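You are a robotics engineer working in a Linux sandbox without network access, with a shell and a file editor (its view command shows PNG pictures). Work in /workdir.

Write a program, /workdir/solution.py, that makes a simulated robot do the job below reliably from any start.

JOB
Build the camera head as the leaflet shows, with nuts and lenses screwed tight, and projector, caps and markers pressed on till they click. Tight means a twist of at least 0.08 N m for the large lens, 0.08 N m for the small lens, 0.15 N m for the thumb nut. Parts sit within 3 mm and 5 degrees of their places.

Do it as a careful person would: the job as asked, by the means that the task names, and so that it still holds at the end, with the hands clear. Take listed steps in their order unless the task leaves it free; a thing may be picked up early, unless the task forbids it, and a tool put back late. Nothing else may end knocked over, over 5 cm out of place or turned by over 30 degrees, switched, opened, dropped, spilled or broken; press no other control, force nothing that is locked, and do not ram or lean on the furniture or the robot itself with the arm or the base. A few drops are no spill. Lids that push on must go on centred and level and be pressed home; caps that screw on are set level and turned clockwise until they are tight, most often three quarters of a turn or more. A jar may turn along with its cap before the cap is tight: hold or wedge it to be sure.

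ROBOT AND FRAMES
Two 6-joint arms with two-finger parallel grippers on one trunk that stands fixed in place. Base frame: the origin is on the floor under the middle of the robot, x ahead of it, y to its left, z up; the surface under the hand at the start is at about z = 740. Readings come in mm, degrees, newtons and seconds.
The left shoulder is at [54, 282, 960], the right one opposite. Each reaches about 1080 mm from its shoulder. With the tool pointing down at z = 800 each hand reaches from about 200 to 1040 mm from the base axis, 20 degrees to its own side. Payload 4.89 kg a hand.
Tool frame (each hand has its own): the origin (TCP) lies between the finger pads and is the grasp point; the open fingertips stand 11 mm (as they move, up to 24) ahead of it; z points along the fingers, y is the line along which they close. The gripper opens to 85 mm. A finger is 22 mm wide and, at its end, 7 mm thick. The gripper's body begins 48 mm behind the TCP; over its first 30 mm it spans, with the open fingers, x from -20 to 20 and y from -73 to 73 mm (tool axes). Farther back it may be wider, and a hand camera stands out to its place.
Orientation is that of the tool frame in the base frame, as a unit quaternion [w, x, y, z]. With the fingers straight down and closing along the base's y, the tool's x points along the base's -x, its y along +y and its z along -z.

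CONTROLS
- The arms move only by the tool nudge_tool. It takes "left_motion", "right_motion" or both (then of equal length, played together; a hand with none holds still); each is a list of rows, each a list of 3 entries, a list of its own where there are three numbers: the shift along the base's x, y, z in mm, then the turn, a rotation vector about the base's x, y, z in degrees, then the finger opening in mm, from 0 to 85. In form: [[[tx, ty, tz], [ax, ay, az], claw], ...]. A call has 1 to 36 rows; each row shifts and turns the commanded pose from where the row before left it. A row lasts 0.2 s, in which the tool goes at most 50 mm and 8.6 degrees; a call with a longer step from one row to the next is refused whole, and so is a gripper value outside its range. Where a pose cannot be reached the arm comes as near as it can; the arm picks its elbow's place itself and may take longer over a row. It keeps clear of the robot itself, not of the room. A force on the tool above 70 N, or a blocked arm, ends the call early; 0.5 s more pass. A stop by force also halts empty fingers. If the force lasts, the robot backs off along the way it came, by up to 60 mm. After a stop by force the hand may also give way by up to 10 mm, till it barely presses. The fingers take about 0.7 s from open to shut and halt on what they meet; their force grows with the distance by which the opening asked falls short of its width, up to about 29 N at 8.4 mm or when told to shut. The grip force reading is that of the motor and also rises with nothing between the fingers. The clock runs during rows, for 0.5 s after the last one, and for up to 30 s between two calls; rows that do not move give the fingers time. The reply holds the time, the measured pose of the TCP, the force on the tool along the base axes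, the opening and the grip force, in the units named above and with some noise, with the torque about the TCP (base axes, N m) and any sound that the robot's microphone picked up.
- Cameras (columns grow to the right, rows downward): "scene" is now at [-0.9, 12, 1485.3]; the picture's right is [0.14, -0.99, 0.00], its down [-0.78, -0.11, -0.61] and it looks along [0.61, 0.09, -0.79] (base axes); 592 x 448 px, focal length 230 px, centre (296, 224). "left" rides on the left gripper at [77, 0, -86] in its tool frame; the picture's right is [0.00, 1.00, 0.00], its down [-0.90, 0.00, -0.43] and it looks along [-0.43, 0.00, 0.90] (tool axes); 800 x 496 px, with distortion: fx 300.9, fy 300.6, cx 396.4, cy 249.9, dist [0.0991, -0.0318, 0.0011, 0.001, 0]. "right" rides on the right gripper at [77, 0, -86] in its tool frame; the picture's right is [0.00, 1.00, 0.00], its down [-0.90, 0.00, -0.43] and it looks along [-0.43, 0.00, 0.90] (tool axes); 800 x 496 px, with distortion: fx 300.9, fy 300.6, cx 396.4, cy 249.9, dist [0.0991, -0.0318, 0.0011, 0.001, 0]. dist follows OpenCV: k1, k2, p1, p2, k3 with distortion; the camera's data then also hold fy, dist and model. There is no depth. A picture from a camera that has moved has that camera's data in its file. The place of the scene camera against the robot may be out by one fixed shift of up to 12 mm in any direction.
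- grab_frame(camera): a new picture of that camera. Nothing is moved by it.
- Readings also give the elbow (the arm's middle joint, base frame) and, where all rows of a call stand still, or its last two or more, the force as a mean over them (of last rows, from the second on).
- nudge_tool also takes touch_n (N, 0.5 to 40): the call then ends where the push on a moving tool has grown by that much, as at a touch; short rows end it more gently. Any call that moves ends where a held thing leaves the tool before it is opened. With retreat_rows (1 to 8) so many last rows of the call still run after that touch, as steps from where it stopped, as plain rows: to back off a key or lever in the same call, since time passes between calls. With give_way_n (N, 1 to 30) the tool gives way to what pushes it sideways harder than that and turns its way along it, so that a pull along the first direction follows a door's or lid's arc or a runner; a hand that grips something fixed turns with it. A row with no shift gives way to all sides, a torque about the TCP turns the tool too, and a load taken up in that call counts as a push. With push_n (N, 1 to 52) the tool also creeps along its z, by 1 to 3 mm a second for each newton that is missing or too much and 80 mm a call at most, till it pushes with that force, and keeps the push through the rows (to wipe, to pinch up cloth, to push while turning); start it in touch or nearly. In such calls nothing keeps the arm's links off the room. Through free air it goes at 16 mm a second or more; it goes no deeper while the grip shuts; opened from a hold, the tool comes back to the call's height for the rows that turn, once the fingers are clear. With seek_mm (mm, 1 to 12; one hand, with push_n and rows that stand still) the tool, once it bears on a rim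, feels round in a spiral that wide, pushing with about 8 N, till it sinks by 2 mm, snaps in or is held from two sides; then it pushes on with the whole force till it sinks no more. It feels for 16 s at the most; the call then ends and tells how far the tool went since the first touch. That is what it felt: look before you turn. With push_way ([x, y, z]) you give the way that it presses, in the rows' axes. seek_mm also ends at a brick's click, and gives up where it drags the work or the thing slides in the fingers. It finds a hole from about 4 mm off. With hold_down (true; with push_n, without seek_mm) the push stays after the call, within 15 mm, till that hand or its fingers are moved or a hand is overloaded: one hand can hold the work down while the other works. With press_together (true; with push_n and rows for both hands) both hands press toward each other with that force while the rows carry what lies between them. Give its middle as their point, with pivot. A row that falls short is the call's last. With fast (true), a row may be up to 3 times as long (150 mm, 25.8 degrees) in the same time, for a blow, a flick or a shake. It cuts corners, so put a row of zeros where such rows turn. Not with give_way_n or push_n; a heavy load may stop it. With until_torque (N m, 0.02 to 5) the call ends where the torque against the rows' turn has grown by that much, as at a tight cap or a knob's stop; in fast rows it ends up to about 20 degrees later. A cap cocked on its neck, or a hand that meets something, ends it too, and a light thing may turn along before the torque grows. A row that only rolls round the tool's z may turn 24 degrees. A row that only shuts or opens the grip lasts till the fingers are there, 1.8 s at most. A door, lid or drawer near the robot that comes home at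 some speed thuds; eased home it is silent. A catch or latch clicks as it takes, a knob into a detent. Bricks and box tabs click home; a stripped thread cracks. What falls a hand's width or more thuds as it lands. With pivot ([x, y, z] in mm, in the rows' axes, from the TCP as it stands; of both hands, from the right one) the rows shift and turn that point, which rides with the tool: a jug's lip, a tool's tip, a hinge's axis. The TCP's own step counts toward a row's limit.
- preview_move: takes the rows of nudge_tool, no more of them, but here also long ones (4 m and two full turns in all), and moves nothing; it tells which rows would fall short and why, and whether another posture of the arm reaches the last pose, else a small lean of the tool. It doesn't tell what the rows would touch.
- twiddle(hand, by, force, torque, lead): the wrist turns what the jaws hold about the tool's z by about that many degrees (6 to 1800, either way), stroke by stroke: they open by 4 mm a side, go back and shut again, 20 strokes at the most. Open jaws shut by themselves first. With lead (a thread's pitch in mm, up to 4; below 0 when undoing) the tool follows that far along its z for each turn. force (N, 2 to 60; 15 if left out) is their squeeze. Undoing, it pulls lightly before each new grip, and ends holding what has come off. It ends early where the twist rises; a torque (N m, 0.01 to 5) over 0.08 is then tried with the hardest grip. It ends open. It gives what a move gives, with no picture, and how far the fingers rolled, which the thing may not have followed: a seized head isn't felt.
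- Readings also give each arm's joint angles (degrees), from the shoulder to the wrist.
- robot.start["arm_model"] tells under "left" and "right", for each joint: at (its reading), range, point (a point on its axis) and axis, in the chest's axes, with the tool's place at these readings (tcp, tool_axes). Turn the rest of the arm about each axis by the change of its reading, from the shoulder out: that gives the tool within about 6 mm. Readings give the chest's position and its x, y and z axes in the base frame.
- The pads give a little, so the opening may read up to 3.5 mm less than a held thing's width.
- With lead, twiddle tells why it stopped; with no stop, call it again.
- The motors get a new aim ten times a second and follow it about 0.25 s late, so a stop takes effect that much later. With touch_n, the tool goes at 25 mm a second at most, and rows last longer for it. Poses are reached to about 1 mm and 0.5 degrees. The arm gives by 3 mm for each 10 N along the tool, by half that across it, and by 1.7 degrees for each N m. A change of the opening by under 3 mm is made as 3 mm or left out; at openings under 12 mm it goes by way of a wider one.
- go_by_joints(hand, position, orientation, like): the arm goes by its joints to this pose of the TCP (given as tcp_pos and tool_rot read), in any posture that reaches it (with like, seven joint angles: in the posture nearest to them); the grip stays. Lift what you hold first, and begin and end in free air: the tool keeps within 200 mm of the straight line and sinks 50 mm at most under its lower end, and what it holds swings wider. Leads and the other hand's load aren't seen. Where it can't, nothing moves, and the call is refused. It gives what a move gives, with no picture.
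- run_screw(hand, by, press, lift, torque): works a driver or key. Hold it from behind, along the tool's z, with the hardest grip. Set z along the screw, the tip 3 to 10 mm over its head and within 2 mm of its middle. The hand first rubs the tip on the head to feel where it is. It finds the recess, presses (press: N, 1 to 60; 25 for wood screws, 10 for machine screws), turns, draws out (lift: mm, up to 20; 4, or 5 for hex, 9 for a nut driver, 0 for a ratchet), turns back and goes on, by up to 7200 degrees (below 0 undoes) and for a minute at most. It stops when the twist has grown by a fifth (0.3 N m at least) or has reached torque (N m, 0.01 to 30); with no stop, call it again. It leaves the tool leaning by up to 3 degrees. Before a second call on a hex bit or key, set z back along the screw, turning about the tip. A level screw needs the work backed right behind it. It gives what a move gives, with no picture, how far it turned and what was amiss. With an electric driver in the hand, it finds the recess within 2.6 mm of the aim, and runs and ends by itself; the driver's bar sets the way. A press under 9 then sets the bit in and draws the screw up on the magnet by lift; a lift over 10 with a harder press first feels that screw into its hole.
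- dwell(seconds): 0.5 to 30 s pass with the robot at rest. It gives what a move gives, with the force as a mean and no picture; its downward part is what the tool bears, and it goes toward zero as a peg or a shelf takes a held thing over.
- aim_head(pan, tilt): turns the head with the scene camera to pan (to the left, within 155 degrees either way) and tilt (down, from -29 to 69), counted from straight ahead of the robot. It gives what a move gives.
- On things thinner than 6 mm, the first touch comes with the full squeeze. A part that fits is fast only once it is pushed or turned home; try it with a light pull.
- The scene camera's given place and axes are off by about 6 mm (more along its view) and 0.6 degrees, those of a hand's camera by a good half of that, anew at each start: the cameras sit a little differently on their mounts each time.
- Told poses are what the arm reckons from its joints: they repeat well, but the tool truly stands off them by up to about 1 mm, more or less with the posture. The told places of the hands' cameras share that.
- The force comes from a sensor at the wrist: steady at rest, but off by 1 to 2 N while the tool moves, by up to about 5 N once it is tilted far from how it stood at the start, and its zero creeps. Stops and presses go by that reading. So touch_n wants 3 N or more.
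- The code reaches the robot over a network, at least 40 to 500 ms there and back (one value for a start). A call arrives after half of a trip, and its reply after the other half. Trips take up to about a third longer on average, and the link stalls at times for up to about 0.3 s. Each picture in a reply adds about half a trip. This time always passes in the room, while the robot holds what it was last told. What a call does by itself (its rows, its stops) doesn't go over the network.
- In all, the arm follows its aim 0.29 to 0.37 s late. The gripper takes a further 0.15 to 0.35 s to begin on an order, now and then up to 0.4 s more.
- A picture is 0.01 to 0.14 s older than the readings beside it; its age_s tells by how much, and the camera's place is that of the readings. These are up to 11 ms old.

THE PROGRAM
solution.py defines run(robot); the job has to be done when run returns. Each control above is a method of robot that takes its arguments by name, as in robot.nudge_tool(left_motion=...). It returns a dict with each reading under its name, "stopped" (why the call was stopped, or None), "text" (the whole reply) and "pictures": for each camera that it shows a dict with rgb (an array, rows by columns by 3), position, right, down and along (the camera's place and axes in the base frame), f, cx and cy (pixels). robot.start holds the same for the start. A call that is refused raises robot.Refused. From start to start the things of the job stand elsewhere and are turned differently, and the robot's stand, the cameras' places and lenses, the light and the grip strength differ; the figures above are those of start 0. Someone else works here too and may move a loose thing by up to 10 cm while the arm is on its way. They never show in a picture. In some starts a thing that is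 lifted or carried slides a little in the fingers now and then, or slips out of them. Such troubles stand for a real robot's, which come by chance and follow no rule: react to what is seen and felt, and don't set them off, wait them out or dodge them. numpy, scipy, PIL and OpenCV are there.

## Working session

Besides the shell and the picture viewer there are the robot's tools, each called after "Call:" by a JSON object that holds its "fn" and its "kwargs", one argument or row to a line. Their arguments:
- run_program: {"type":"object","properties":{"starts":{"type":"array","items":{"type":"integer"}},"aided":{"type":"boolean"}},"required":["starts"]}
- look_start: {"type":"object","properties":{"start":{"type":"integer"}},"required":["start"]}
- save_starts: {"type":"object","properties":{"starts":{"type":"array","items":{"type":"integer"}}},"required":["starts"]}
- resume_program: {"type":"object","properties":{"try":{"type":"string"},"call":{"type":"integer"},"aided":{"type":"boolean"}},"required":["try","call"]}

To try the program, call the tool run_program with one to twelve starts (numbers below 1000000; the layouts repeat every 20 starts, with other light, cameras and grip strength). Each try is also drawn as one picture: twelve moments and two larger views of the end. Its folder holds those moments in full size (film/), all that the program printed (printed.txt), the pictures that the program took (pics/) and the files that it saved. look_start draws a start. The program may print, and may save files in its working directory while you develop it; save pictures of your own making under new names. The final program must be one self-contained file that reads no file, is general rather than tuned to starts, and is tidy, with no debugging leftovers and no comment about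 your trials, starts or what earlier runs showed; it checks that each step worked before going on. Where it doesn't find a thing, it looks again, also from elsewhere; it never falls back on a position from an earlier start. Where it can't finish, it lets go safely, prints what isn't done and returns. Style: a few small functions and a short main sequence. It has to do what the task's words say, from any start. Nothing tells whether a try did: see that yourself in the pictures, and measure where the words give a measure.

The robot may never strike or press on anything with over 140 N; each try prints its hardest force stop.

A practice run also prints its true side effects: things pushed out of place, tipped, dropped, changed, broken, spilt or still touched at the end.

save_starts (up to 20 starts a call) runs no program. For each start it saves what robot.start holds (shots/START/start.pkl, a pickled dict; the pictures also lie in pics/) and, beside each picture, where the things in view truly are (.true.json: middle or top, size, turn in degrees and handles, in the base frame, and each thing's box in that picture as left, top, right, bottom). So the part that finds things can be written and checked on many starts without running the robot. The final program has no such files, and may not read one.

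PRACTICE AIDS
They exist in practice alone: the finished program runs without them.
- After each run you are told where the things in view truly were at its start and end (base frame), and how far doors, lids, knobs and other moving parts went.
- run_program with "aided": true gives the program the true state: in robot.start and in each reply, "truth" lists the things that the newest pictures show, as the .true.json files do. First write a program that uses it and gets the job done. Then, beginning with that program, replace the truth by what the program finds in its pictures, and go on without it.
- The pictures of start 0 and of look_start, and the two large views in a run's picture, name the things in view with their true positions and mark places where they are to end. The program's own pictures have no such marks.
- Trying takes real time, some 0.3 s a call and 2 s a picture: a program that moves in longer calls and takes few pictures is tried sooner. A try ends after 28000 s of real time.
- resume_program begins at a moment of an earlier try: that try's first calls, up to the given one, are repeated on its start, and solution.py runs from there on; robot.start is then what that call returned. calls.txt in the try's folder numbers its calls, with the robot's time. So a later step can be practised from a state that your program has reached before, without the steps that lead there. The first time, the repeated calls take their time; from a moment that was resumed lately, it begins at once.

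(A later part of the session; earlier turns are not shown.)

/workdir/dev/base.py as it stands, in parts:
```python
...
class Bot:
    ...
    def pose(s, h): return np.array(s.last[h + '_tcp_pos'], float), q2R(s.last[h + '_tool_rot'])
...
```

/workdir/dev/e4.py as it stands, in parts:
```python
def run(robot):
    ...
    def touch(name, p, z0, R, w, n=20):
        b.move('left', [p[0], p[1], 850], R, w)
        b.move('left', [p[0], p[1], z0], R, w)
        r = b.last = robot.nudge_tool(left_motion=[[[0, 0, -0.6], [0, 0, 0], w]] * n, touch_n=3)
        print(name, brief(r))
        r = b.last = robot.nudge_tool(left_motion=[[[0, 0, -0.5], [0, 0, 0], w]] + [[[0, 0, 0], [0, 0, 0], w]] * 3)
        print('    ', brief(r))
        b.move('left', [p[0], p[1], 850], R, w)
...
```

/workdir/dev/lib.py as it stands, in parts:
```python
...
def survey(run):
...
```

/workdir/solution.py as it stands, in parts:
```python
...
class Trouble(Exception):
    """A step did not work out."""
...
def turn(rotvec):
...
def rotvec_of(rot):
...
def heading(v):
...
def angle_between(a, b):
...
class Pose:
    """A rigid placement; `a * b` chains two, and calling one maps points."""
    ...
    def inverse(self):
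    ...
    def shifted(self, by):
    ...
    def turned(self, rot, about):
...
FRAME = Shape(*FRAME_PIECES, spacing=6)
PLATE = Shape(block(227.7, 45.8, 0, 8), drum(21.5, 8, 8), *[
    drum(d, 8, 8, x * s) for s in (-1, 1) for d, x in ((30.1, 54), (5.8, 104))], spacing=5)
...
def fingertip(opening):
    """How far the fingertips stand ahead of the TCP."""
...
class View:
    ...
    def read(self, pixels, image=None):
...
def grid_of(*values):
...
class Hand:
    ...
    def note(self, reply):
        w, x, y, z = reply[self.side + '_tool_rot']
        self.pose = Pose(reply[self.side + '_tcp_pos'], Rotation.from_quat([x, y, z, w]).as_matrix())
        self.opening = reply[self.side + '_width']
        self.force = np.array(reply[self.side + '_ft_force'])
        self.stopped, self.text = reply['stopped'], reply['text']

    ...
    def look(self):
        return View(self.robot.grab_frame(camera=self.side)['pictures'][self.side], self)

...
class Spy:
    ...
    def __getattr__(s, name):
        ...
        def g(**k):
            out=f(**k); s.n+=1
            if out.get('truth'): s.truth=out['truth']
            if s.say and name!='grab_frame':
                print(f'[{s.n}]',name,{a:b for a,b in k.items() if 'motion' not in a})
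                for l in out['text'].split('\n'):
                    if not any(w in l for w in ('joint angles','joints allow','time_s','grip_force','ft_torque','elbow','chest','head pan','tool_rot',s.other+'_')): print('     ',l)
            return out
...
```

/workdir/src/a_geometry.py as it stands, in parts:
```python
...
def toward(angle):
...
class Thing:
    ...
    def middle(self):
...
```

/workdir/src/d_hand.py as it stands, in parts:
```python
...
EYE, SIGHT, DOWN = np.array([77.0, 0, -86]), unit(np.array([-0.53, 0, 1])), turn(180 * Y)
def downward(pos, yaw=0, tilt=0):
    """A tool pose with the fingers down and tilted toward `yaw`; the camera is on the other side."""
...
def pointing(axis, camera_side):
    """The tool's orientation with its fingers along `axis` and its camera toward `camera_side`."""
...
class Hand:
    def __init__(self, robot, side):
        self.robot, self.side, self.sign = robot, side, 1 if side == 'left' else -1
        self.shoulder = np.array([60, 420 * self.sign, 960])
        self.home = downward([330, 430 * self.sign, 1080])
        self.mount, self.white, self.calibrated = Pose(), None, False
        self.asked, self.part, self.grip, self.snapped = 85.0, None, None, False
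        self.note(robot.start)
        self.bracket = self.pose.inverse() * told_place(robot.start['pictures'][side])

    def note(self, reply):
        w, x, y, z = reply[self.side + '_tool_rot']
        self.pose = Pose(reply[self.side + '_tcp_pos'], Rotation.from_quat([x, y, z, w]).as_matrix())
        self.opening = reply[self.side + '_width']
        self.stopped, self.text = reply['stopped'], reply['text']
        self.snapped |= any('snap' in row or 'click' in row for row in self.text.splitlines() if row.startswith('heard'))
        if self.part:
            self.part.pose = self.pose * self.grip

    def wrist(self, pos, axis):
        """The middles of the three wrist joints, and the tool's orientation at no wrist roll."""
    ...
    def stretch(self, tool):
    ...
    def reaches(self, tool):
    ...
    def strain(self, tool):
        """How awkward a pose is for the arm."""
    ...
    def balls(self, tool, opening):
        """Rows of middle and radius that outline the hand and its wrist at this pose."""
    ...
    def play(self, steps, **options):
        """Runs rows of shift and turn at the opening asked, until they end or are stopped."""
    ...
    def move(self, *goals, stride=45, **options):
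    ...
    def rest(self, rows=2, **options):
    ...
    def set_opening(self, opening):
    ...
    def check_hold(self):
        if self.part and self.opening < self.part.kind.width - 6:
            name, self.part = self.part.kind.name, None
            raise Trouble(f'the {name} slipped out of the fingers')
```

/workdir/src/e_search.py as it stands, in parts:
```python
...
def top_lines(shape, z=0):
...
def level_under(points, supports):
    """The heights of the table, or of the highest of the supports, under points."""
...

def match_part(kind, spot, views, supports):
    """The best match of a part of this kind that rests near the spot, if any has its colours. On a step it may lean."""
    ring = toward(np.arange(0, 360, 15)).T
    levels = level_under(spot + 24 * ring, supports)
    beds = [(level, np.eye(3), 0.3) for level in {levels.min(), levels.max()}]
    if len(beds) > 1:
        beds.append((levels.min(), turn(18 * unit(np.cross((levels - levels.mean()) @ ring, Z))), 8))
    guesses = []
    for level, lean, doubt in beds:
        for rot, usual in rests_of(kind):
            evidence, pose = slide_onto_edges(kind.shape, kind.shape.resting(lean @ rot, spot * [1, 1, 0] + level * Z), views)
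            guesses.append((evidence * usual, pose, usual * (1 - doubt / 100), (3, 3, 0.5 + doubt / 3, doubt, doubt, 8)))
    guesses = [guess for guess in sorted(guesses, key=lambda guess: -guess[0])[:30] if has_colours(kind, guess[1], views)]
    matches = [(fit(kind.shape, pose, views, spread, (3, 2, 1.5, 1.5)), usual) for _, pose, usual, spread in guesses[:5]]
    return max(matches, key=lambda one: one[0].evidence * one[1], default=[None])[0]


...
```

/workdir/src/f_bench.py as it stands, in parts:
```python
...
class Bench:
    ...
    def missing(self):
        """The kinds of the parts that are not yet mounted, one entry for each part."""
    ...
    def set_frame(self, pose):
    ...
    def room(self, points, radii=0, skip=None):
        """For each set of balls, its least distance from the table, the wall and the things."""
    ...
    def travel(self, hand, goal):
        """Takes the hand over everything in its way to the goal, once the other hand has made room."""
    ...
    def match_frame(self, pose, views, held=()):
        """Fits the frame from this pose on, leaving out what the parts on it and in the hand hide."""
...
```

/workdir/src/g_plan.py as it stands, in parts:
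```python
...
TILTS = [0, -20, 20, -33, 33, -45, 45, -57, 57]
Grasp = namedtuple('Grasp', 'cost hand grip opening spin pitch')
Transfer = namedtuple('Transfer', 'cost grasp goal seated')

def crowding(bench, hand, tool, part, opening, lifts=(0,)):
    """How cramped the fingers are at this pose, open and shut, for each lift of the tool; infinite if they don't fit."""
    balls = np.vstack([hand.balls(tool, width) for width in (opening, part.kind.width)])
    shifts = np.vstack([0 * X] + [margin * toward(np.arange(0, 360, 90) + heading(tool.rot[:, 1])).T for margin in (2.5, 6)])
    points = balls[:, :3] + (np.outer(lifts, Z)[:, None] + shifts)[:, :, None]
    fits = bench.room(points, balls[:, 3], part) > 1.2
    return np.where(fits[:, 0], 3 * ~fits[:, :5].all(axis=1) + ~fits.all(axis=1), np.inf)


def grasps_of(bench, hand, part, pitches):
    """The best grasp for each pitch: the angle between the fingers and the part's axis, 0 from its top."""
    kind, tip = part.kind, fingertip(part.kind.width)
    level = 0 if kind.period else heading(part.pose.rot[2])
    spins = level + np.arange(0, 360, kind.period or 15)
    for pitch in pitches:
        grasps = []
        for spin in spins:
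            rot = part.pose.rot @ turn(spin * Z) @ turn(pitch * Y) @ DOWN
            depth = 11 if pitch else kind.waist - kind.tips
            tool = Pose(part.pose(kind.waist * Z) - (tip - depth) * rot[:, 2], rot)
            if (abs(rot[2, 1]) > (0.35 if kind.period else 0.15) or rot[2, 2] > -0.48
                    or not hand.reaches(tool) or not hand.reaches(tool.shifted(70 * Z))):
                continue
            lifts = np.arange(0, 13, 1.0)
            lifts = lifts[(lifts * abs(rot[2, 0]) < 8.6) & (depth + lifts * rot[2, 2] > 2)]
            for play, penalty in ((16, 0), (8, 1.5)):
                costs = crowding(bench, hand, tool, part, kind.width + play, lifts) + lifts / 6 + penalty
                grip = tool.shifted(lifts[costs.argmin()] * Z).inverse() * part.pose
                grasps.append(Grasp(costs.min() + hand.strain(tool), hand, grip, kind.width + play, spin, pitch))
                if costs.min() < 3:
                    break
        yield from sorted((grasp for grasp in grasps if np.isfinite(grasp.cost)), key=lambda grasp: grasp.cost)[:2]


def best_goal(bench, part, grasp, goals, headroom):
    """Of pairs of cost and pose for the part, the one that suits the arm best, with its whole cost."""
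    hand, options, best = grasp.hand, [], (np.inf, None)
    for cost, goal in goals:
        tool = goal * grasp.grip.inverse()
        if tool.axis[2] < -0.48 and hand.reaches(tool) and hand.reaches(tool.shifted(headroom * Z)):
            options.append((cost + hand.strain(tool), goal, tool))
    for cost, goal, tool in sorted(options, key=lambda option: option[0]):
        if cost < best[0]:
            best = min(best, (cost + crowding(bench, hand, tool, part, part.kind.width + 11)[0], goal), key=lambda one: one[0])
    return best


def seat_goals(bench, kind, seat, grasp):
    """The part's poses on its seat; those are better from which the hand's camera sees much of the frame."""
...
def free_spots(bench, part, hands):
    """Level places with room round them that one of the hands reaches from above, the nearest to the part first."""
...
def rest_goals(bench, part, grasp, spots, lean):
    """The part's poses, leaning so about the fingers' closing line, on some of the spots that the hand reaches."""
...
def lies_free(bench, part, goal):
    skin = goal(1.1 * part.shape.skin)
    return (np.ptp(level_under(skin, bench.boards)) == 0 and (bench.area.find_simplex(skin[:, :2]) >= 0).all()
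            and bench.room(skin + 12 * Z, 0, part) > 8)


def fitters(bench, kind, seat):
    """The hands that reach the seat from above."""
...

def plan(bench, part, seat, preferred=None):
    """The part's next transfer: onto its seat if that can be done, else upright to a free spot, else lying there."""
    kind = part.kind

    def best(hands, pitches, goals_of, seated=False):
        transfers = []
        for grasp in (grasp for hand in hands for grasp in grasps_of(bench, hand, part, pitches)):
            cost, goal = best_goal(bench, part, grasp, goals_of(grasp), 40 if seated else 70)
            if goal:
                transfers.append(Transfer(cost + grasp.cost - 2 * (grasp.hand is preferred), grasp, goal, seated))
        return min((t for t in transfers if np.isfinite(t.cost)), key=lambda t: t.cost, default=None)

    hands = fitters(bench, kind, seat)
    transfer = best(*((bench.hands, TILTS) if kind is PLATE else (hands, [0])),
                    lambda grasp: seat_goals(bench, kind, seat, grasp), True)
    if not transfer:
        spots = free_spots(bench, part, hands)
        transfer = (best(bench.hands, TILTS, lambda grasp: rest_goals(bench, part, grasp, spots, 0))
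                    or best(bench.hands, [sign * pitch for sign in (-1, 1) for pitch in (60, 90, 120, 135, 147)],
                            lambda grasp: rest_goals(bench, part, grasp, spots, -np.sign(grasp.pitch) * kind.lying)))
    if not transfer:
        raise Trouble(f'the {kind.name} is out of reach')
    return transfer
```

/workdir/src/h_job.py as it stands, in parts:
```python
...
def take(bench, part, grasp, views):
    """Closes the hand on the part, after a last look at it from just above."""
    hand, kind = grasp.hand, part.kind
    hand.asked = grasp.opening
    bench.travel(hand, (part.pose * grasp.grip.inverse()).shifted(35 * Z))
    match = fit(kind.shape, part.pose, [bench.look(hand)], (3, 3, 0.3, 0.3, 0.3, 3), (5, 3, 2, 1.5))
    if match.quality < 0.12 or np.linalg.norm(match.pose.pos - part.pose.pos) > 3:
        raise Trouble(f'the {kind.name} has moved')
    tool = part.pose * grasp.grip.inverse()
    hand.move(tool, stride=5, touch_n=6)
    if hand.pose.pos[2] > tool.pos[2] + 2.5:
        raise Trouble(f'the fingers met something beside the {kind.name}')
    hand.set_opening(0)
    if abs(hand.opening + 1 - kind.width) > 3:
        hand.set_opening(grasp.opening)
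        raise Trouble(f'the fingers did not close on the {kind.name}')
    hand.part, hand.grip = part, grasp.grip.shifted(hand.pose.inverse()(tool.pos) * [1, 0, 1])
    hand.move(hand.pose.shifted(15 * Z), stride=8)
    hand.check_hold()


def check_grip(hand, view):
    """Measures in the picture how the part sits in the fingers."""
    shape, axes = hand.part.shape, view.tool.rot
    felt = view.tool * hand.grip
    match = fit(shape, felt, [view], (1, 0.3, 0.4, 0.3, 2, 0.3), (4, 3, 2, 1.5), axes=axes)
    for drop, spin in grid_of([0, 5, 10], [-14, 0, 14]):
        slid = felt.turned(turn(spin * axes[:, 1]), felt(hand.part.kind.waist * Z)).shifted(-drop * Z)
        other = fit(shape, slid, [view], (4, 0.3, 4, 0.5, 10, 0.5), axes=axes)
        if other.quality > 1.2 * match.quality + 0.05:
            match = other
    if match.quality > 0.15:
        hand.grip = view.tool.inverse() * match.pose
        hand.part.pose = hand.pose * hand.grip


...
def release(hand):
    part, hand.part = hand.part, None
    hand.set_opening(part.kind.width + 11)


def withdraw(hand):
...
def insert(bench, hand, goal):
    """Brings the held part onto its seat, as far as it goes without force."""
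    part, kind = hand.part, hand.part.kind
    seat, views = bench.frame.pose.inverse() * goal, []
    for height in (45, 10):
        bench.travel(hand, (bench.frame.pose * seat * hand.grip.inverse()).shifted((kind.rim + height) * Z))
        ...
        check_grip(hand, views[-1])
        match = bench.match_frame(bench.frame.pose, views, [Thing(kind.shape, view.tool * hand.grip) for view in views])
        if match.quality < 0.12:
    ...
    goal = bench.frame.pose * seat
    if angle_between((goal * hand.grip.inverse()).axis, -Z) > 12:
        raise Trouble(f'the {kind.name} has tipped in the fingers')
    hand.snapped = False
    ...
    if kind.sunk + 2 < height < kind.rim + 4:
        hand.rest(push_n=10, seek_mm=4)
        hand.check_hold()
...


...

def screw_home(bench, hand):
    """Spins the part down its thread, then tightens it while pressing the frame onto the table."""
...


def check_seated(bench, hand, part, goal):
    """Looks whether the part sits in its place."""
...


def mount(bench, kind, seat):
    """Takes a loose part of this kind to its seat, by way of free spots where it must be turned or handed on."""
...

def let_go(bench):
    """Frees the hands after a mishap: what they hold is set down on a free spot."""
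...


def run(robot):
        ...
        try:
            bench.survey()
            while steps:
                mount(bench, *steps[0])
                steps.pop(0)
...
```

```bash
cd /workdir && python3 - <<'E'
p='src/g_plan.py'; s=open(p).read()
s=s.replace("'cost hand grip opening spin pitch'","'cost hand grip width opening spin pitch'")
s=s.replace('''def crowding(bench, hand, tool, part, opening, lifts=(0,)):''','''def crowding(bench, hand, tool, part, openings, lifts=(0,)):''')
s=s.replace("hand.balls(tool, width) for width in (opening, part.kind.width)","hand.balls(tool, opening) for opening in openings")
a=s.index('def grasps_of('); b=s.index('def best_goal(')
s=s[:a]+'''def grasps_of(bench, hand, part, pitches, endwise=False):
    """The best grasps for each pitch: the angle between the fingers and the part's axis, 0 from its top."""
    kind = part.kind
    width, held = (part.shape.height, part.middle) if endwise else (kind.width, part.pose(kind.waist * Z))
    spins = np.arange(0, 360, kind.period or 15) + (0 if kind.period else heading(part.pose.rot[2]))
    for pitch in pitches:
        grasps, depth = [], 11 if pitch else kind.waist - kind.tips
        for spin in spins:
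            rot = part.pose.rot @ turn(spin * Z) @ turn(pitch * Y) @ DOWN @ turn(90 * endwise * Z)
            tool = Pose(held - (fingertip(width) - depth) * rot[:, 2], rot)
            if (abs(rot[2, 1]) > (0.35 if kind.period else 0.15) or rot[2, 2] > -0.48
                    or not hand.reaches(tool) or not hand.reaches(tool.shifted(70 * Z))):
                continue
            lifts = np.arange(0, 13, 1.0)
            lifts = lifts[(lifts * abs(rot[2, 0]) < 8.6) & (depth + lifts * rot[2, 2] > 2)]
            for opening, penalty in ((width + 16, 0), (width + 7, 1.5)):
                costs = crowding(bench, hand, tool, part, (width, opening), lifts) + lifts / 6 + penalty
                grip = tool.shifted(lifts[costs.argmin()] * Z).inverse() * part.pose
                grasps.append(Grasp(costs.min() + hand.strain(tool), hand, grip, width, opening, spin, pitch))
                if costs.min() < 3:
                    break
        yield from sorted((grasp for grasp in grasps if np.isfinite(grasp.cost)), key=lambda grasp: grasp.cost)[:2]


'''+s[b:]
s=s.replace('''            best = min(best, (cost + crowding(bench, hand, tool, part, part.kind.width + 11)[0], goal), key=lambda one: one[0])
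''','''            cost += crowding(bench, hand, tool, part, (grasp.width, grasp.width + 11))[0]
            best = (cost, goal) if cost < best[0] else best
''')
s=s.replace('''    skin = goal(1.1 * part.shape.skin)
    return (np.ptp(level_under(skin, bench.boards)) == 0 and (bench.area.find_simplex(skin[:, :2]) >= 0).all()
            and bench.room(skin + 12 * Z, 0, part) > 8)''','''    core, skin = (goal(scale * part.shape.skin) for scale in (0.5, 1.05))
    return (np.ptp(level_under(core, bench.boards)) == 0 and (bench.area.find_simplex(core[:, :2]) >= 0).all()
            and bench.room(skin + 2 * Z, 0, part) > 1.5)''')
a=s.index('def plan(')
s=s[:a]+'''def plan(bench, part, seat, preferred=None):
    """The part's next transfer: onto its seat if that can be done, else upright to a free spot, else lying there."""
    def best(hands, pitches, goals_of, seated=False, endwise=False):
        transfers = []
        for grasp in (grasp for hand in hands for grasp in grasps_of(bench, hand, part, pitches, endwise)):
            cost, goal = best_goal(bench, part, grasp, goals_of(grasp), 40 if seated else 70)
            transfers.append(Transfer(cost + grasp.cost - 2 * (grasp.hand is preferred), grasp, goal, seated))
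        return min((t for t in transfers if np.isfinite(t.cost)), key=lambda t: t.cost, default=None)

    def seated(grasp):
        return seat_goals(bench, part.kind, seat, grasp)

    def upright(grasp):
        return rest_goals(bench, part, grasp, spots, 0)

    def lying(grasp):
        return rest_goals(bench, part, grasp, spots, -np.sign(grasp.pitch) * part.kind.lying)

    hands = fitters(bench, part.kind, seat)
    spots = free_spots(bench, part, hands)
    transfer = (best(*((bench.hands, TILTS) if part.kind is PLATE else (hands, [0])), seated, seated=True)
                or best(bench.hands, TILTS, upright)
                or best(bench.hands, [sign * pitch for sign in (-1, 1) for pitch in (60, 90, 120, 135, 147)], lying)
                or best(bench.hands, [-90, 90], lying, endwise=True))
    if not transfer:
        raise Trouble(f'the {part.kind.name} is out of reach')
    return transfer


def frame_move(bench):
    """Where the frame has to be drawn so that every seat is within reach; None if it can stay."""
    def worst(pose):
        return max(min(hand.stretch(downward(pose(seat) + (kind.tips + 64) * Z)) for hand in bench.hands)
                   for kind in KINDS for seat in kind.seats)

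    def cost(pose):
        hits = bench.room(pose(top_lines(FRAME)[:, :3]) - 15 * Z, 0, bench.frame) < 3
        return (np.linalg.norm(pose.pos - now.pos) + 1.5 * angle_between(pose.rot[:, 0], now.rot[:, 0])
                + 40 * hits + 10 * max(0, worst(pose) - 780))

    now = bench.frame.pose
    if worst(now) > 795:
        return min((now.turned(turn(spin * Z), now.pos).shifted(length * toward(way))
                    for length, way, spin in grid_of([10, 20, 30, 40], range(120, 241, 20), range(-20, 21, 10))), key=cost)
'''
open(p,'w').write(s)

p='src/d_hand.py'; s=open(p).read()
s=s.replace("self.asked, self.part, self.grip, self.snapped = 85.0, None, None, False","self.asked, self.part, self.grip, self.width, self.snapped = 85.0, None, None, None, False")
s=s.replace("self.opening < self.part.kind.width - 6","self.opening < self.width - 6")
s=s.replace("""        self.stopped, self.text = reply""","""        self.twist = reply[self.side + '_ft_torque'][2]
        self.stopped, self.text = reply""")
open(p,'w').write(s)

p='src/h_job.py'; s=open(p).read()
s=s.replace("abs(hand.opening + 1 - kind.width)","abs(hand.opening + 1 - grasp.width)")
s=s.replace("    hand.part, hand.grip = part, grasp.grip.shifted","    hand.part, hand.width = part, grasp.width\n    hand.grip = grasp.grip.shifted")
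s=s.replace('''    part, hand.part = hand.part, None
    hand.set_opening(part.kind.width + 11)''','''    hand.part = None
    hand.set_opening(hand.width + 11)''')
s=s.replace("    seat, views = bench.frame.pose.inverse() * goal, []","    seat, views, axis = bench.frame.pose.inverse() * goal, [], (goal * hand.grip.inverse()).axis")
s=s.replace("inverse()).axis, -Z) > 12","inverse()).axis, axis) > 12")
s=s.replace("hand.rest(push_n=10, seek_mm=4)","hand.rest(push_n=10, seek_mm=4, push_way=[0, 0, -1])")
a=s.index('def screw_home('); b=s.index('def check_seated(')
s=s[:a]+'''def tighten(hand, torque):
    """Turns the part clockwise with a firm grip while pressing the work onto the table; tells whether it got tight."""
    hand.set_opening(0)
    hand.rest(3, push_n=10)
    slack = hand.twist
    hand.play([(0 * Z, -2 * Z)] * 25, push_n=10, until_torque=torque)
    tight = bool(hand.stopped)
    release(hand)
    return tight


def screw_home(bench, hand):
    """Spins the part down its thread, then tightens it."""
    part, kind = hand.part, hand.part.kind
    release(hand)
    centred = Pose(part.pose.pos * [1, 1, 0] + hand.pose.pos * Z, pointing(-Z, hand.pose.rot[:, 0]))
    hand.move(centred)
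    for _ in range(6):
        before = hand.pose
        hand.note(bench.robot.twiddle(hand=hand.side, by=720, force=15, torque=1.3 * kind.torque, lead=0.8))
        rolled = float(hand.text.split('fingers rolled:')[1].split()[0])
        if hand.stopped or rolled < 700:
            hand.asked = hand.width + 11
            hand.move(Pose(hand.pose.pos, hand.wrist(hand.pose.pos, -Z)[1]))
            if tighten(hand, 1.4 * kind.torque):
                return
    raise Trouble(f'the {kind.name} does not get tight')


'''+s[b:]
s=s.replace('''def let_go(''','''def draw_frame_near(bench):
    """Draws the frame into reach, if need be, by the wall between a pocket and its side."""
    goal = frame_move(bench)
    if not goal or bench.mounted:
        return
    grips = [downward([x, y, 15], yaw) for x, y, yaw in grid_of([-54, 54], [-29.4, 29.4], [0, 180])]
    options = [(max(hand.strain(pose * grip) for pose in (bench.frame.pose, goal)), hand, grip)
               for hand in bench.hands for grip in grips
               if all(hand.reaches(pose * grip.shifted(50 * Z)) for pose in (bench.frame.pose, goal))
               and crowding(bench, hand, bench.frame.pose * grip, bench.frame, (29, 40))[0] < np.inf]
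    if not options:
        raise Trouble('the frame is out of reach')
    _, hand, grip = min(options, key=lambda option: option[0])
    hand.asked, hand.width = 40, 29
    bench.travel(hand, bench.frame.pose * grip.shifted(70 * Z))
    bench.set_frame(bench.match_frame(bench.frame.pose, [bench.look(hand)]).pose)
    hand.move(bench.frame.pose * grip, stride=5, touch_n=6)
    if hand.stopped:
        raise Trouble('the fingers did not get round the wall of the frame')
    hand.set_opening(0)
    hand.move(goal * grip, stride=3)
    release(hand)
    withdraw(hand)
    bench.set_frame(goal)


def let_go(''')
s=s.replace('''            bench.survey()
''','''            bench.survey()
            draw_frame_near(bench)
''')
open(p,'w').write(s)
E
cat > dev/log.py <<'E'


# ---- dev logging
import sys, time, pickle, traceback
np.set_printoptions(suppress=True, linewidth=220, precision=1)
def pp(p): return f'{np.round(p.pos,1)} tilt {angle_between(p.axis,Z):.1f}'
class Spy:
    def __init__(s, r):
        s.r=r; s.start=dict(r.start); s.Refused=r.Refused; s.n=0; s.truth=[]; s.t=0; s.pics=0; s.loud=False
        if not {'left','right'}<=set(r.start.get('pictures') or {}): s.start['pictures']={h:r.grab_frame(camera=h)['pictures'][h] for h in ('left','right')}; s.n=2
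    def __getattr__(s, name):
        f=getattr(s.r,name)
        def g(**k):
            out=f(**k); s.n+=1; s.t=out.get('time_s') or s.t
            if out.get('truth'): s.truth=out['truth']
            if name=='grab_frame': s.pics+=1; return out
            side=k.get('hand') or ('left' if 'left_motion' in k else 'right')
            opts={a:b for a,b in k.items() if 'motion' not in a and a!='hand'}
            extra=[l[:230] for l in out['text'].split('\n') if l.split(':')[0] not in KNOWN and 'joints allow' not in l]
            if extra or set(opts)-{'touch_n'}:
                print(f'      [{s.n}] {name[:5]} {opts} z {out[side+"_tcp_pos"][2]} F {out[side+"_ft_force"]} Tz {out[side+"_ft_torque"][2]} w {out[side+"_width"]}',' | '.join(extra).replace('; the commanded pose now lies on the row\'s line, as far along as the tool got','').replace('the force on the tool changed by as much as was asked','touch'))
            return out
        return g
KNOWN={'time_s','chest position','chest axes','head pan, tilt',''}|{h+'_'+k for h in ('left','right') for k in ('tcp_pos','tool_rot','ft_force','ft_torque','width','grip_force','joint angles','elbow','mean force')}
def true_of(name,at):
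    ts=[t for t in SPY.truth if name in t['name'] and (name+' cap') not in t['name']]
    if not ts: return ''
    t=min(ts,key=lambda t:np.linalg.norm(at-t['centre'])); return f"TRUE d{np.array(t['centre'])-at} tilt {t['tilt']}"
def wrapf(owner,name,after=None,before=None):
    f=getattr(owner,name) if owner else globals()[name]
    def g(*a,**k):
        if before: before(*a,**k)
        r=f(*a,**k)
        if after: after(r,*a,**k)
        return r
    setattr(owner,name,g) if owner else globals().__setitem__(name,g)
_fit=fit
def fit(shape,pose,views,*a,**k):
    m=_fit(shape,pose,views,*a,**k); who=sys._getframe(1).f_code.co_name
    if who in ('take','check_seated','match_frame','inspect'):
        c=m.pose(shape.middle); name=next((k.name for k in KINDS if k.shape is shape),'frame')
        print(f'    {who} pic{SPY.pics} q{m.quality:.2f} e{m.evidence:.0f} d{c-pose(shape.middle)} a{np.linalg.norm(rotvec_of(m.pose.rot@pose.rot.T)):.1f}',true_of(name,c+(-11*Z if name=='frame' else 0)) if who!='inspect' else '')
    m0.append(m); del m0[:-12]
    return m
m0=[]
wrapf(None,'mount',before=lambda b,k,s:print(f'== {k.name} {s} call {SPY.n} t {SPY.t:.0f} cpu {time.process_time():.0f}',flush=True))
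wrapf(None,'match_part',after=lambda r,k,*a:print(f'    match q{r.quality:.2f} e{r.evidence:.0f}' if r else '    match none') if sys._getframe(2).f_code.co_name=='inspect' else None)
wrapf(Bench,'inspect',after=lambda r,b,h,p:print(f'  inspected {h.side} {p.middle} tilt {p.tilt:.0f}',true_of(p.kind.name,p.middle)))
wrapf(None,'take',before=lambda b,p,g,*a:print(f'  take call {SPY.n} pitch {g.pitch} open {g.opening:.0f} cost {g.cost:.1f} grip {g.grip.pos}'))
def _cg0(h,v): h._g=h.grip
def _cg(r,h,v): print(f'    grip pic{SPY.pics} q{m0[-10].quality:.2f} best{max(m.quality for m in m0[-9:]):.2f} d{h.grip(h.part.shape.middle)-h._g(h.part.shape.middle)} a{np.linalg.norm(rotvec_of(h.grip.rot@h._g.rot.T)):.1f} w{h.opening}',true_of(h.part.kind.name,h.part.middle))
wrapf(None,'check_grip',after=_cg,before=_cg0)
wrapf(None,'lower',after=lambda r,h,g,n:print(f'    lowered to {r:.1f} off {(h.part.pose.pos-g.pos)[:2]} at {g.pos}'))
def _sv(r,b,*a):
    print(f'  survey call {SPY.n} t {SPY.t:.0f} frame {pp(b.frame.pose)} missing',[k.name for k in set(b.missing()) if b.missing().count(k)>sum(p.kind is k for p in b.loose)])
    print('    ',' | '.join(f'{p.kind.name} {p.middle.round()} {p.tilt:.0f}' for p in b.loose))
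wrapf(Bench,'survey',after=_sv)
wrapf(None,'calibrate',after=lambda r,h,*a:print(f'  calib {h.side} q{r.quality:.2f} {pp(r.pose)} mount {h.mount.pos} {rotvec_of(h.mount.rot)}'))
_run=run
def run(robot):
    global SPY
    SPY=Spy(robot)
    try: _run(SPY)
    except Exception: print(traceback.format_exc())
    print(f'END calls {SPY.n} pics {SPY.pics} t {SPY.t:.0f} cpu {time.process_time():.0f}')
E
cat src/*.py dev/log.py > solution.py; python3 -c "
import ast;ast.parse(open('solution.py').read())"; cd dev; python3 q1.py 11
```

```text
    11 tracking marker [715.  69. 748.] 10 87 [('fix', 1), ('red camera', 31), ('clamp plate', 35)]
11 w722 16s clpl l0:3.0 | trma FAIL
```

Call:
{"fn": "run_program", "kwargs": {
  "starts": [0,4,9,15],
  "aided": true
}}

```text
start 0: the program ran to its end; ended at 33 s after 30 calls; force stops 0; side effects: none; picture: runs/016_start0/film.png
truly, at the start (base frame, mm): camera head frame middle [624.0, 75.0, 767.0], turned -89.0 degrees; blue camera middle [534.0, 290.0, 768.0], turned 25.0 degrees; red camera middle [725.0, 39.0, 760.0], turned 8.0 degrees; clamp plate middle [658.0, -230.0, 761.0], turned -90.0 degrees; large lens middle [782.0, 378.0, 760.0], turned 97.0 degrees; large lens cap middle [643.0, 489.0, 745.0], turned 121.0 degrees; small lens middle [459.0, 108.0, 756.0], turned 133.0 degrees; small lens cap middle [761.0, 181.0, 745.0], turned -139.0 degrees; dot projector middle [708.0, 357.0, 758.0], turned -170.0 degrees; thumb nut middle [801.0, -114.0, 747.0], turned 70.0 degrees; thumb nut middle [362.0, 52.0, 747.0], turned -23.0 degrees; tracking marker middle [523.0, 59.0, 748.0], turned 53.0 degrees; tracking marker middle [740.0, -17.0, 748.0], turned 120.0 degrees; tracking marker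 middle [524.0, 6.0, 748.0], turned 47.0 degrees; parts board middle [630.0, 335.0, 746.0], turned -90.0 degrees; parts board middle [596.0, -231.0, 748.0], turned -90.0 degrees
truly, at the end (base frame, mm): camera head frame middle [624.0, 75.0, 767.0], turned -89.0 degrees; blue camera middle [534.0, 290.0, 768.0], turned 25.0 degrees; red camera middle [725.0, 39.0, 760.0], turned 8.0 degrees; clamp plate middle [658.0, -230.0, 761.0], turned -90.0 degrees; large lens middle [782.0, 378.0, 760.0], turned 97.0 degrees; large lens cap middle [643.0, 489.0, 745.0], turned 121.0 degrees; small lens middle [459.0, 108.0, 756.0], turned 133.0 degrees; small lens cap middle [761.0, 181.0, 745.0], turned -139.0 degrees; dot projector middle [708.0, 357.0, 758.0], turned -170.0 degrees; thumb nut middle [801.0, -114.0, 747.0], turned 70.0 degrees; thumb nut middle [362.0, 52.0, 747.0], turned -23.0 degrees; tracking marker middle [523.0, 59.0, 748.0], turned 53.0 degrees; tracking marker middle [740.0, -17.0, 748.0], turned 120.0 degrees; tracking marker middle [524.0, 6.0, 748.0], turned 47.0 degrees; parts board middle [630.0, 335.0, 746.0], turned -90.0 degrees; parts board middle [596.0, -231.0, 748.0], turned -90.0 degrees
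    match_frame pic14 q0.51 e218 d[-2.4 -0.4 -0.2] a0.5 TRUE d[5.4 2.4 0.2] tilt 0
Traceback (most recent call last):
  File "solution.py", line 1335, in run
    try: _run(SPY)
         ~~~~^^^^^
  File "solution.py", line 1261, in run
    bench.survey()
    ~~~~~~~~~~~~^^
  File "solution.py", line 1305, in g
    r=f(*a,**k)
  File "solution.py", line 859, in survey
    self.find_fixtures(views)
    ~~~~~~~~~~~~~~~~~~^^^^^^^
  File "solution.py", line 829, in find_fixtures
    self.loose = [Thing(PLATE.shape, plate.pose, PLATE)] * (plate.quality > 0.15)
                 ~~~~~~~~~~~~~~~~~~~~~~~~~~~~~~~~~~~~~~~~^~~~~~~~~~~~~~~~~~~~~~~~
TypeError: can't multiply sequence by non-int of type 'numpy.bool'

END calls 30 pics 14 t 33 cpu 15

start 4: the program ran to its end; ended at 34 s after 30 calls; force stops 0; side effects: none; picture: runs/016_start4/film.png
truly, at the start (base frame, mm): camera head frame middle [636.0, 7.0, 767.0], turned 2.0 degrees; blue camera middle [907.0, 377.0, 760.0], turned -20.0 degrees; red camera middle [525.0, 282.0, 760.0], turned 104.0 degrees; clamp plate middle [712.0, -225.0, 761.0], turned -84.0 degrees; large lens middle [616.0, 284.0, 768.0], turned -43.0 degrees; large lens cap middle [712.0, 141.0, 745.0], turned -164.0 degrees; small lens middle [585.0, 154.0, 756.0], turned 58.0 degrees; small lens cap middle [598.0, 431.0, 745.0], turned 98.0 degrees; dot projector middle [471.0, 125.0, 750.0], turned -176.0 degrees; thumb nut middle [800.0, -63.0, 747.0], turned -50.0 degrees; thumb nut middle [579.0, -263.0, 755.0], turned -34.0 degrees; tracking marker middle [522.0, 93.0, 748.0], turned -159.0 degrees; tracking marker middle [651.0, -386.0, 748.0], turned -3.0 degrees; tracking marker middle [626.0, -310.0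, 756.0], turned 77.0 degrees; parts board middle [680.0, 285.0, 746.0], turned -90.0 degrees; parts board middle [650.0, -232.0, 748.0], turned -84.0 degrees
truly, at the end (base frame, mm): camera head frame middle [636.0, 7.0, 767.0], turned 2.0 degrees; blue camera middle [907.0, 377.0, 760.0], turned -20.0 degrees; red camera middle [525.0, 282.0, 760.0], turned 104.0 degrees; clamp plate middle [712.0, -225.0, 761.0], turned -84.0 degrees; large lens middle [616.0, 284.0, 768.0], turned -43.0 degrees; large lens cap middle [712.0, 141.0, 745.0], turned -164.0 degrees; small lens middle [585.0, 154.0, 756.0], turned 58.0 degrees; small lens cap middle [598.0, 431.0, 745.0], turned 98.0 degrees; dot projector middle [471.0, 125.0, 750.0], turned -176.0 degrees; thumb nut middle [800.0, -63.0, 747.0], turned -50.0 degrees; thumb nut middle [579.0, -263.0, 755.0], turned -34.0 degrees; tracking marker middle [522.0, 93.0, 748.0], turned -159.0 degrees; tracking marker middle [651.0, -386.0, 748.0], turned -3.0 degrees; tracking marker middle [626.0, -310.0, 756.0], turned 77.0 degrees; parts board middle [680.0, 285.0, 746.0], turned -90.0 degrees; parts board middle [650.0, -232.0, 748.0], turned -84.0 degrees
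    match_frame pic14 q0.40 e149 d[-3.2  1.1 -0.2] a1.5 TRUE d[ 6.2 -3.1  0.2] tilt 0
Traceback (most recent call last):
  File "solution.py", line 1335, in run
    try: _run(SPY)
         ~~~~^^^^^
  File "solution.py", line 1261, in run
    bench.survey()
    ~~~~~~~~~~~~^^
  File "solution.py", line 1305, in g
    r=f(*a,**k)
  File "solution.py", line 859, in survey
    self.find_fixtures(views)
    ~~~~~~~~~~~~~~~~~~^^^^^^^
  File "solution.py", line 829, in find_fixtures
    self.loose = [Thing(PLATE.shape, plate.pose, PLATE)] * (plate.quality > 0.15)
                 ~~~~~~~~~~~~~~~~~~~~~~~~~~~~~~~~~~~~~~~~^~~~~~~~~~~~~~~~~~~~~~~~
TypeError: can't multiply sequence by non-int of type 'numpy.bool'

END calls 30 pics 14 t 34 cpu 15

start 9: the program ran to its end; ended at 31 s after 30 calls; force stops 0; side effects: none; picture: runs/016_start9/film.png
truly, at the start (base frame, mm): camera head frame middle [684.0, 3.0, 767.0], turned -3.0 degrees; blue camera middle [636.0, 288.0, 768.0], turned 82.0 degrees; red camera middle [640.0, 113.0, 760.0], turned 36.0 degrees; clamp plate middle [742.0, -245.0, 761.0], turned -90.0 degrees; large lens middle [482.0, 118.0, 760.0], turned 32.0 degrees; large lens cap middle [531.0, 310.0, 753.0], turned -124.0 degrees; small lens middle [720.0, 162.0, 756.0], turned -169.0 degrees; small lens cap middle [775.0, 374.0, 745.0], turned 168.0 degrees; dot projector middle [471.0, 50.0, 750.0], turned -143.0 degrees; thumb nut middle [683.0, -78.0, 747.0], turned 99.0 degrees; thumb nut middle [517.0, -119.0, 747.0], turned -81.0 degrees; tracking marker middle [845.0, -216.0, 748.0], turned 75.0 degrees; tracking marker middle [592.0, -456.0, 748.0], turned 47.0 degrees; tracking marker middle [776.0, -86.0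, 748.0], turned 58.0 degrees; parts board middle [680.0, -245.0, 748.0], turned -90.0 degrees; parts board middle [566.0, 313.0, 746.0], turned -98.0 degrees
truly, at the end (base frame, mm): camera head frame middle [684.0, 3.0, 767.0], turned -3.0 degrees; blue camera middle [636.0, 288.0, 768.0], turned 82.0 degrees; red camera middle [640.0, 113.0, 760.0], turned 36.0 degrees; clamp plate middle [742.0, -245.0, 761.0], turned -90.0 degrees; large lens middle [482.0, 118.0, 760.0], turned 32.0 degrees; large lens cap middle [531.0, 310.0, 753.0], turned -124.0 degrees; small lens middle [720.0, 162.0, 756.0], turned -169.0 degrees; small lens cap middle [775.0, 374.0, 745.0], turned 168.0 degrees; dot projector middle [471.0, 50.0, 750.0], turned -143.0 degrees; thumb nut middle [683.0, -78.0, 747.0], turned 99.0 degrees; thumb nut middle [517.0, -119.0, 747.0], turned -81.0 degrees; tracking marker middle [845.0, -216.0, 748.0], turned 75.0 degrees; tracking marker middle [592.0, -456.0, 748.0], turned 47.0 degrees; tracking marker middle [776.0, -86.0, 748.0], turned 58.0 degrees; parts board middle [566.0, 313.0, 746.0], turned -98.0 degrees
    match_frame pic14 q0.21 e57 d[ 4.2 -3.8 -0.1] a0.6 TRUE d[-1.2 -2.2  0.1] tilt 0
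Traceback (most recent call last):
  File "solution.py", line 1335, in run
    try: _run(SPY)
         ~~~~^^^^^
  File "solution.py", line 1261, in run
    bench.survey()
    ~~~~~~~~~~~~^^
  File "solution.py", line 1305, in g
    r=f(*a,**k)
  File "solution.py", line 859, in survey
    self.find_fixtures(views)
    ~~~~~~~~~~~~~~~~~~^^^^^^^
  File "solution.py", line 829, in find_fixtures
    self.loose = [Thing(PLATE.shape, plate.pose, PLATE)] * (plate.quality > 0.15)
                 ~~~~~~~~~~~~~~~~~~~~~~~~~~~~~~~~~~~~~~~~^~~~~~~~~~~~~~~~~~~~~~~~
TypeError: can't multiply sequence by non-int of type 'numpy.bool'

END calls 30 pics 14 t 31 cpu 15

start 15: the program ran to its end; ended at 31 s after 30 calls; force stops 0; side effects: none; picture: runs/016_start15/film.png
truly, at the start (base frame, mm): camera head frame middle [672.0, 31.0, 767.0], turned -87.0 degrees; blue camera middle [871.0, 340.0, 754.0], turned 0.0 degrees; red camera middle [479.0, 206.0, 760.0], turned -162.0 degrees; clamp plate middle [742.0, -245.0, 761.0], turned -90.0 degrees; large lens middle [794.0, 372.0, 768.0], turned 169.0 degrees; large lens cap middle [657.0, 377.0, 753.0], turned -126.0 degrees; small lens middle [775.0, -64.0, 756.0], turned -178.0 degrees; small lens cap middle [574.0, 114.0, 745.0], turned 90.0 degrees; dot projector middle [576.0, 16.0, 750.0], turned -101.0 degrees; thumb nut middle [762.0, 104.0, 747.0], turned 3.0 degrees; thumb nut middle [665.0, -435.0, 747.0], turned 106.0 degrees; tracking marker middle [661.0, -199.0, 756.0], turned -109.0 degrees; tracking marker middle [832.0, -237.0, 748.0], turned -16.0 degrees; tracking marker middle [541.0, -87.0, 748.0], turned 88.0 degrees; parts board middle [680.0, -245.0, 748.0], turned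 -90.0 degrees; parts board middle [722.0, 319.0, 746.0], turned -95.0 degrees
truly, at the end (base frame, mm): camera head frame middle [672.0, 31.0, 767.0], turned -87.0 degrees; blue camera middle [871.0, 340.0, 754.0], turned 0.0 degrees; red camera middle [479.0, 206.0, 760.0], turned -162.0 degrees; clamp plate middle [742.0, -245.0, 761.0], turned -90.0 degrees; large lens middle [794.0, 372.0, 768.0], turned 169.0 degrees; large lens cap middle [657.0, 377.0, 753.0], turned -126.0 degrees; small lens middle [775.0, -64.0, 756.0], turned -178.0 degrees; small lens cap middle [574.0, 114.0, 745.0], turned 90.0 degrees; dot projector middle [576.0, 16.0, 750.0], turned -101.0 degrees; thumb nut middle [762.0, 104.0, 747.0], turned 3.0 degrees; thumb nut middle [665.0, -435.0, 747.0], turned 106.0 degrees; tracking marker middle [661.0, -199.0, 756.0], turned -109.0 degrees; tracking marker middle [832.0, -237.0, 748.0], turned -16.0 degrees; tracking marker middle [541.0, -87.0, 748.0], turned 88.0 degrees
    match_frame pic14 q0.40 e161 d[-0.7  0.  -0.6] a0.7 TRUE d[-4.3  2.   0.6] tilt 0
Traceback (most recent call last):
  File "solution.py", line 1335, in run
    try: _run(SPY)
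         ~~~~^^^^^
  File "solution.py", line 1261, in run
    bench.survey()
    ~~~~~~~~~~~~^^
  File "solution.py", line 1305, in g
    r=f(*a,**k)
  File "solution.py", line 859, in survey
    self.find_fixtures(views)
    ~~~~~~~~~~~~~~~~~~^^^^^^^
  File "solution.py", line 829, in find_fixtures
    self.loose = [Thing(PLATE.shape, plate.pose, PLATE)] * (plate.quality > 0.15)
                 ~~~~~~~~~~~~~~~~~~~~~~~~~~~~~~~~~~~~~~~~^~~~~~~~~~~~~~~~~~~~~~~~
TypeError: can't multiply sequence by non-int of type 'numpy.bool'

END calls 30 pics 14 t 31 cpu 15
```

```bash
cd /workdir && python3 - <<'E'
p='src/f_bench.py'; s=open(p).read()
s=s.replace("[Thing(PLATE.shape, plate.pose, PLATE)] * (plate.quality > 0.15)","[Thing(PLATE.shape, plate.pose, PLATE)] if plate.quality > 0.15 else []")
open(p,'w').write(s)
p='dev/log.py'; s=open(p).read()
s=s.replace("def pp(p)","""_print=print; LOG=open('log.txt','w')
def print(*a,**k):
    _print(*a,file=LOG,flush=True)
    if sys._getframe(1).f_code.co_name in ('run','build'): _print(f'[{SPY.n}]',*a)
def pp(p)""")
s=s.replace("print(traceback.format_exc())","print(traceback.format_exc()[-700:])")
open(p,'w').write(s)
E
cat src/*.py dev/log.py > solution.py
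```

```text
(no output)
```

Call:
{"fn": "run_program", "kwargs": {
  "starts": [0,15],
  "aided": true
}}

```text
start 0: the program ran to its end; ended at 302 s after 151 calls; force stops 0; side effects: none; picture: runs/017_start0/film.png
truly, at the start (base frame, mm): camera head frame middle [624.0, 75.0, 767.0], turned -89.0 degrees; blue camera middle [534.0, 290.0, 768.0], turned 25.0 degrees; red camera middle [725.0, 39.0, 760.0], turned 8.0 degrees; clamp plate middle [658.0, -230.0, 761.0], turned -90.0 degrees; large lens middle [782.0, 378.0, 760.0], turned 97.0 degrees; large lens cap middle [643.0, 489.0, 745.0], turned 121.0 degrees; small lens middle [459.0, 108.0, 756.0], turned 133.0 degrees; small lens cap middle [761.0, 181.0, 745.0], turned -139.0 degrees; dot projector middle [708.0, 357.0, 758.0], turned -170.0 degrees; thumb nut middle [801.0, -114.0, 747.0], turned 70.0 degrees; thumb nut middle [362.0, 52.0, 747.0], turned -23.0 degrees; tracking marker middle [523.0, 59.0, 748.0], turned 53.0 degrees; tracking marker middle [740.0, -17.0, 748.0], turned 120.0 degrees; tracking marker middle [524.0, 6.0, 748.0], turned 47.0 degrees; parts board middle [630.0, 335.0, 746.0], turned -90.0 degrees; parts board middle [596.0, -231.0, 748.0], turned -90.0 degrees
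truly, at the end (base frame, mm): camera head frame middle [624.0, 75.0, 767.0], turned -89.0 degrees; blue camera middle [623.0, 128.0, 770.0], turned 1.0 degrees; red camera middle [624.0, 21.0, 770.0], turned 0.0 degrees; clamp plate middle [658.0, -230.0, 761.0], turned -90.0 degrees; large lens middle [782.0, 378.0, 760.0], turned 97.0 degrees; large lens cap middle [643.0, 489.0, 745.0], turned 121.0 degrees; small lens middle [459.0, 108.0, 756.0], turned 133.0 degrees; small lens cap middle [761.0, 181.0, 745.0], turned -139.0 degrees; dot projector middle [706.0, 357.0, 758.0], turned 173.0 degrees; thumb nut middle [801.0, -114.0, 747.0], turned 70.0 degrees; thumb nut middle [362.0, 52.0, 747.0], turned -23.0 degrees; tracking marker middle [523.0, 59.0, 748.0], turned 53.0 degrees; tracking marker middle [740.0, -17.0, 748.0], turned 120.0 degrees; tracking marker middle [524.0, 6.0, 748.0], turned 47.0 degrees; parts board middle [630.0, 335.0, 746.0], turned -90.0 degrees; parts board middle [596.0, -231.0, 748.0], turned -90.0 degrees
[90] the dot projector is out of reach; looking again
[121] no dot projector was found; looking again
[151] ).pose
           ~~~^^^^^^^^^^^^^^^^^^^^^^^^^^^^^^^^^^^^^^^^^^^^^^^^^^^^^^^
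  File "solution.py", line 1315, in fit
    m=_fit(shape,pose,views,*a,**k); who=sys._getframe(1).f_code.co_name
  File "solution.py", line 376, in fit
    rows, misses, weights = np.vstack(rows), np.concatenate(misses), np.concatenate(weights)
                            ~~~~~~~~~^^^^^^
    return _nx.concatenate(arrs, 0, dtype=dtype, casting=casting)
           ~~~~~~~~~~~~~~~^^^^^^^^^^^^^^^^^^^^^^^^^^^^^^^^^^^^^^^
ValueError: need at least one array to concatenate

[151] END calls 151 pics 64 t 302 cpu 217

start 15: the program ran to its end; ended at 317 s after 158 calls; force stops 0; side effects: none; picture: runs/017_start15/film.png
truly, at the start (base frame, mm): camera head frame middle [672.0, 31.0, 767.0], turned -87.0 degrees; blue camera middle [871.0, 340.0, 754.0], turned 0.0 degrees; red camera middle [479.0, 206.0, 760.0], turned -162.0 degrees; clamp plate middle [742.0, -245.0, 761.0], turned -90.0 degrees; large lens middle [794.0, 372.0, 768.0], turned 169.0 degrees; large lens cap middle [657.0, 377.0, 753.0], turned -126.0 degrees; small lens middle [775.0, -64.0, 756.0], turned -178.0 degrees; small lens cap middle [574.0, 114.0, 745.0], turned 90.0 degrees; dot projector middle [576.0, 16.0, 750.0], turned -101.0 degrees; thumb nut middle [762.0, 104.0, 747.0], turned 3.0 degrees; thumb nut middle [665.0, -435.0, 747.0], turned 106.0 degrees; tracking marker middle [661.0, -199.0, 756.0], turned -109.0 degrees; tracking marker middle [832.0, -237.0, 748.0], turned -16.0 degrees; tracking marker middle [541.0, -87.0, 748.0], turned 88.0 degrees; parts board middle [680.0, -245.0, 748.0], turned -90.0 degrees; parts board middle [722.0, 319.0, 746.0], turned -95.0 degrees
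truly, at the end (base frame, mm): camera head frame middle [673.0, 30.0, 767.0], turned -87.0 degrees; blue camera middle [670.0, 83.0, 770.0], turned 93.0 degrees; red camera middle [479.0, 206.0, 760.0], turned -162.0 degrees; clamp plate middle [742.0, -245.0, 761.0], turned -90.0 degrees; large lens middle [794.0, 372.0, 768.0], turned 169.0 degrees; large lens cap middle [657.0, 377.0, 753.0], turned -126.0 degrees; small lens middle [775.0, -64.0, 756.0], turned -178.0 degrees; small lens cap middle [574.0, 114.0, 745.0], turned 90.0 degrees; dot projector middle [576.0, 16.0, 750.0], turned -101.0 degrees; thumb nut middle [762.0, 104.0, 747.0], turned 3.0 degrees; thumb nut middle [665.0, -435.0, 747.0], turned 106.0 degrees; tracking marker middle [661.0, -199.0, 756.0], turned -109.0 degrees; tracking marker middle [832.0, -237.0, 748.0], turned -16.0 degrees; tracking marker middle [541.0, -87.0, 748.0], turned 88.0 degrees
[96] the blue camera does not go into its place; looking again
[128] no blue camera was found; looking again
[158] ).pose
           ~~~^^^^^^^^^^^^^^^^^^^^^^^^^^^^^^^^^^^^^^^^^^^^^^^^^^^^^^^
  File "solution.py", line 1315, in fit
    m=_fit(shape,pose,views,*a,**k); who=sys._getframe(1).f_code.co_name
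  File "solution.py", line 376, in fit
    rows, misses, weights = np.vstack(rows), np.concatenate(misses), np.concatenate(weights)
                            ~~~~~~~~~^^^^^^
    return _nx.concatenate(arrs, 0, dtype=dtype, casting=casting)
           ~~~~~~~~~~~~~~~^^^^^^^^^^^^^^^^^^^^^^^^^^^^^^^^^^^^^^^
ValueError: need at least one array to concatenate

[158] END calls 158 pics 63 t 317 cpu 207
```

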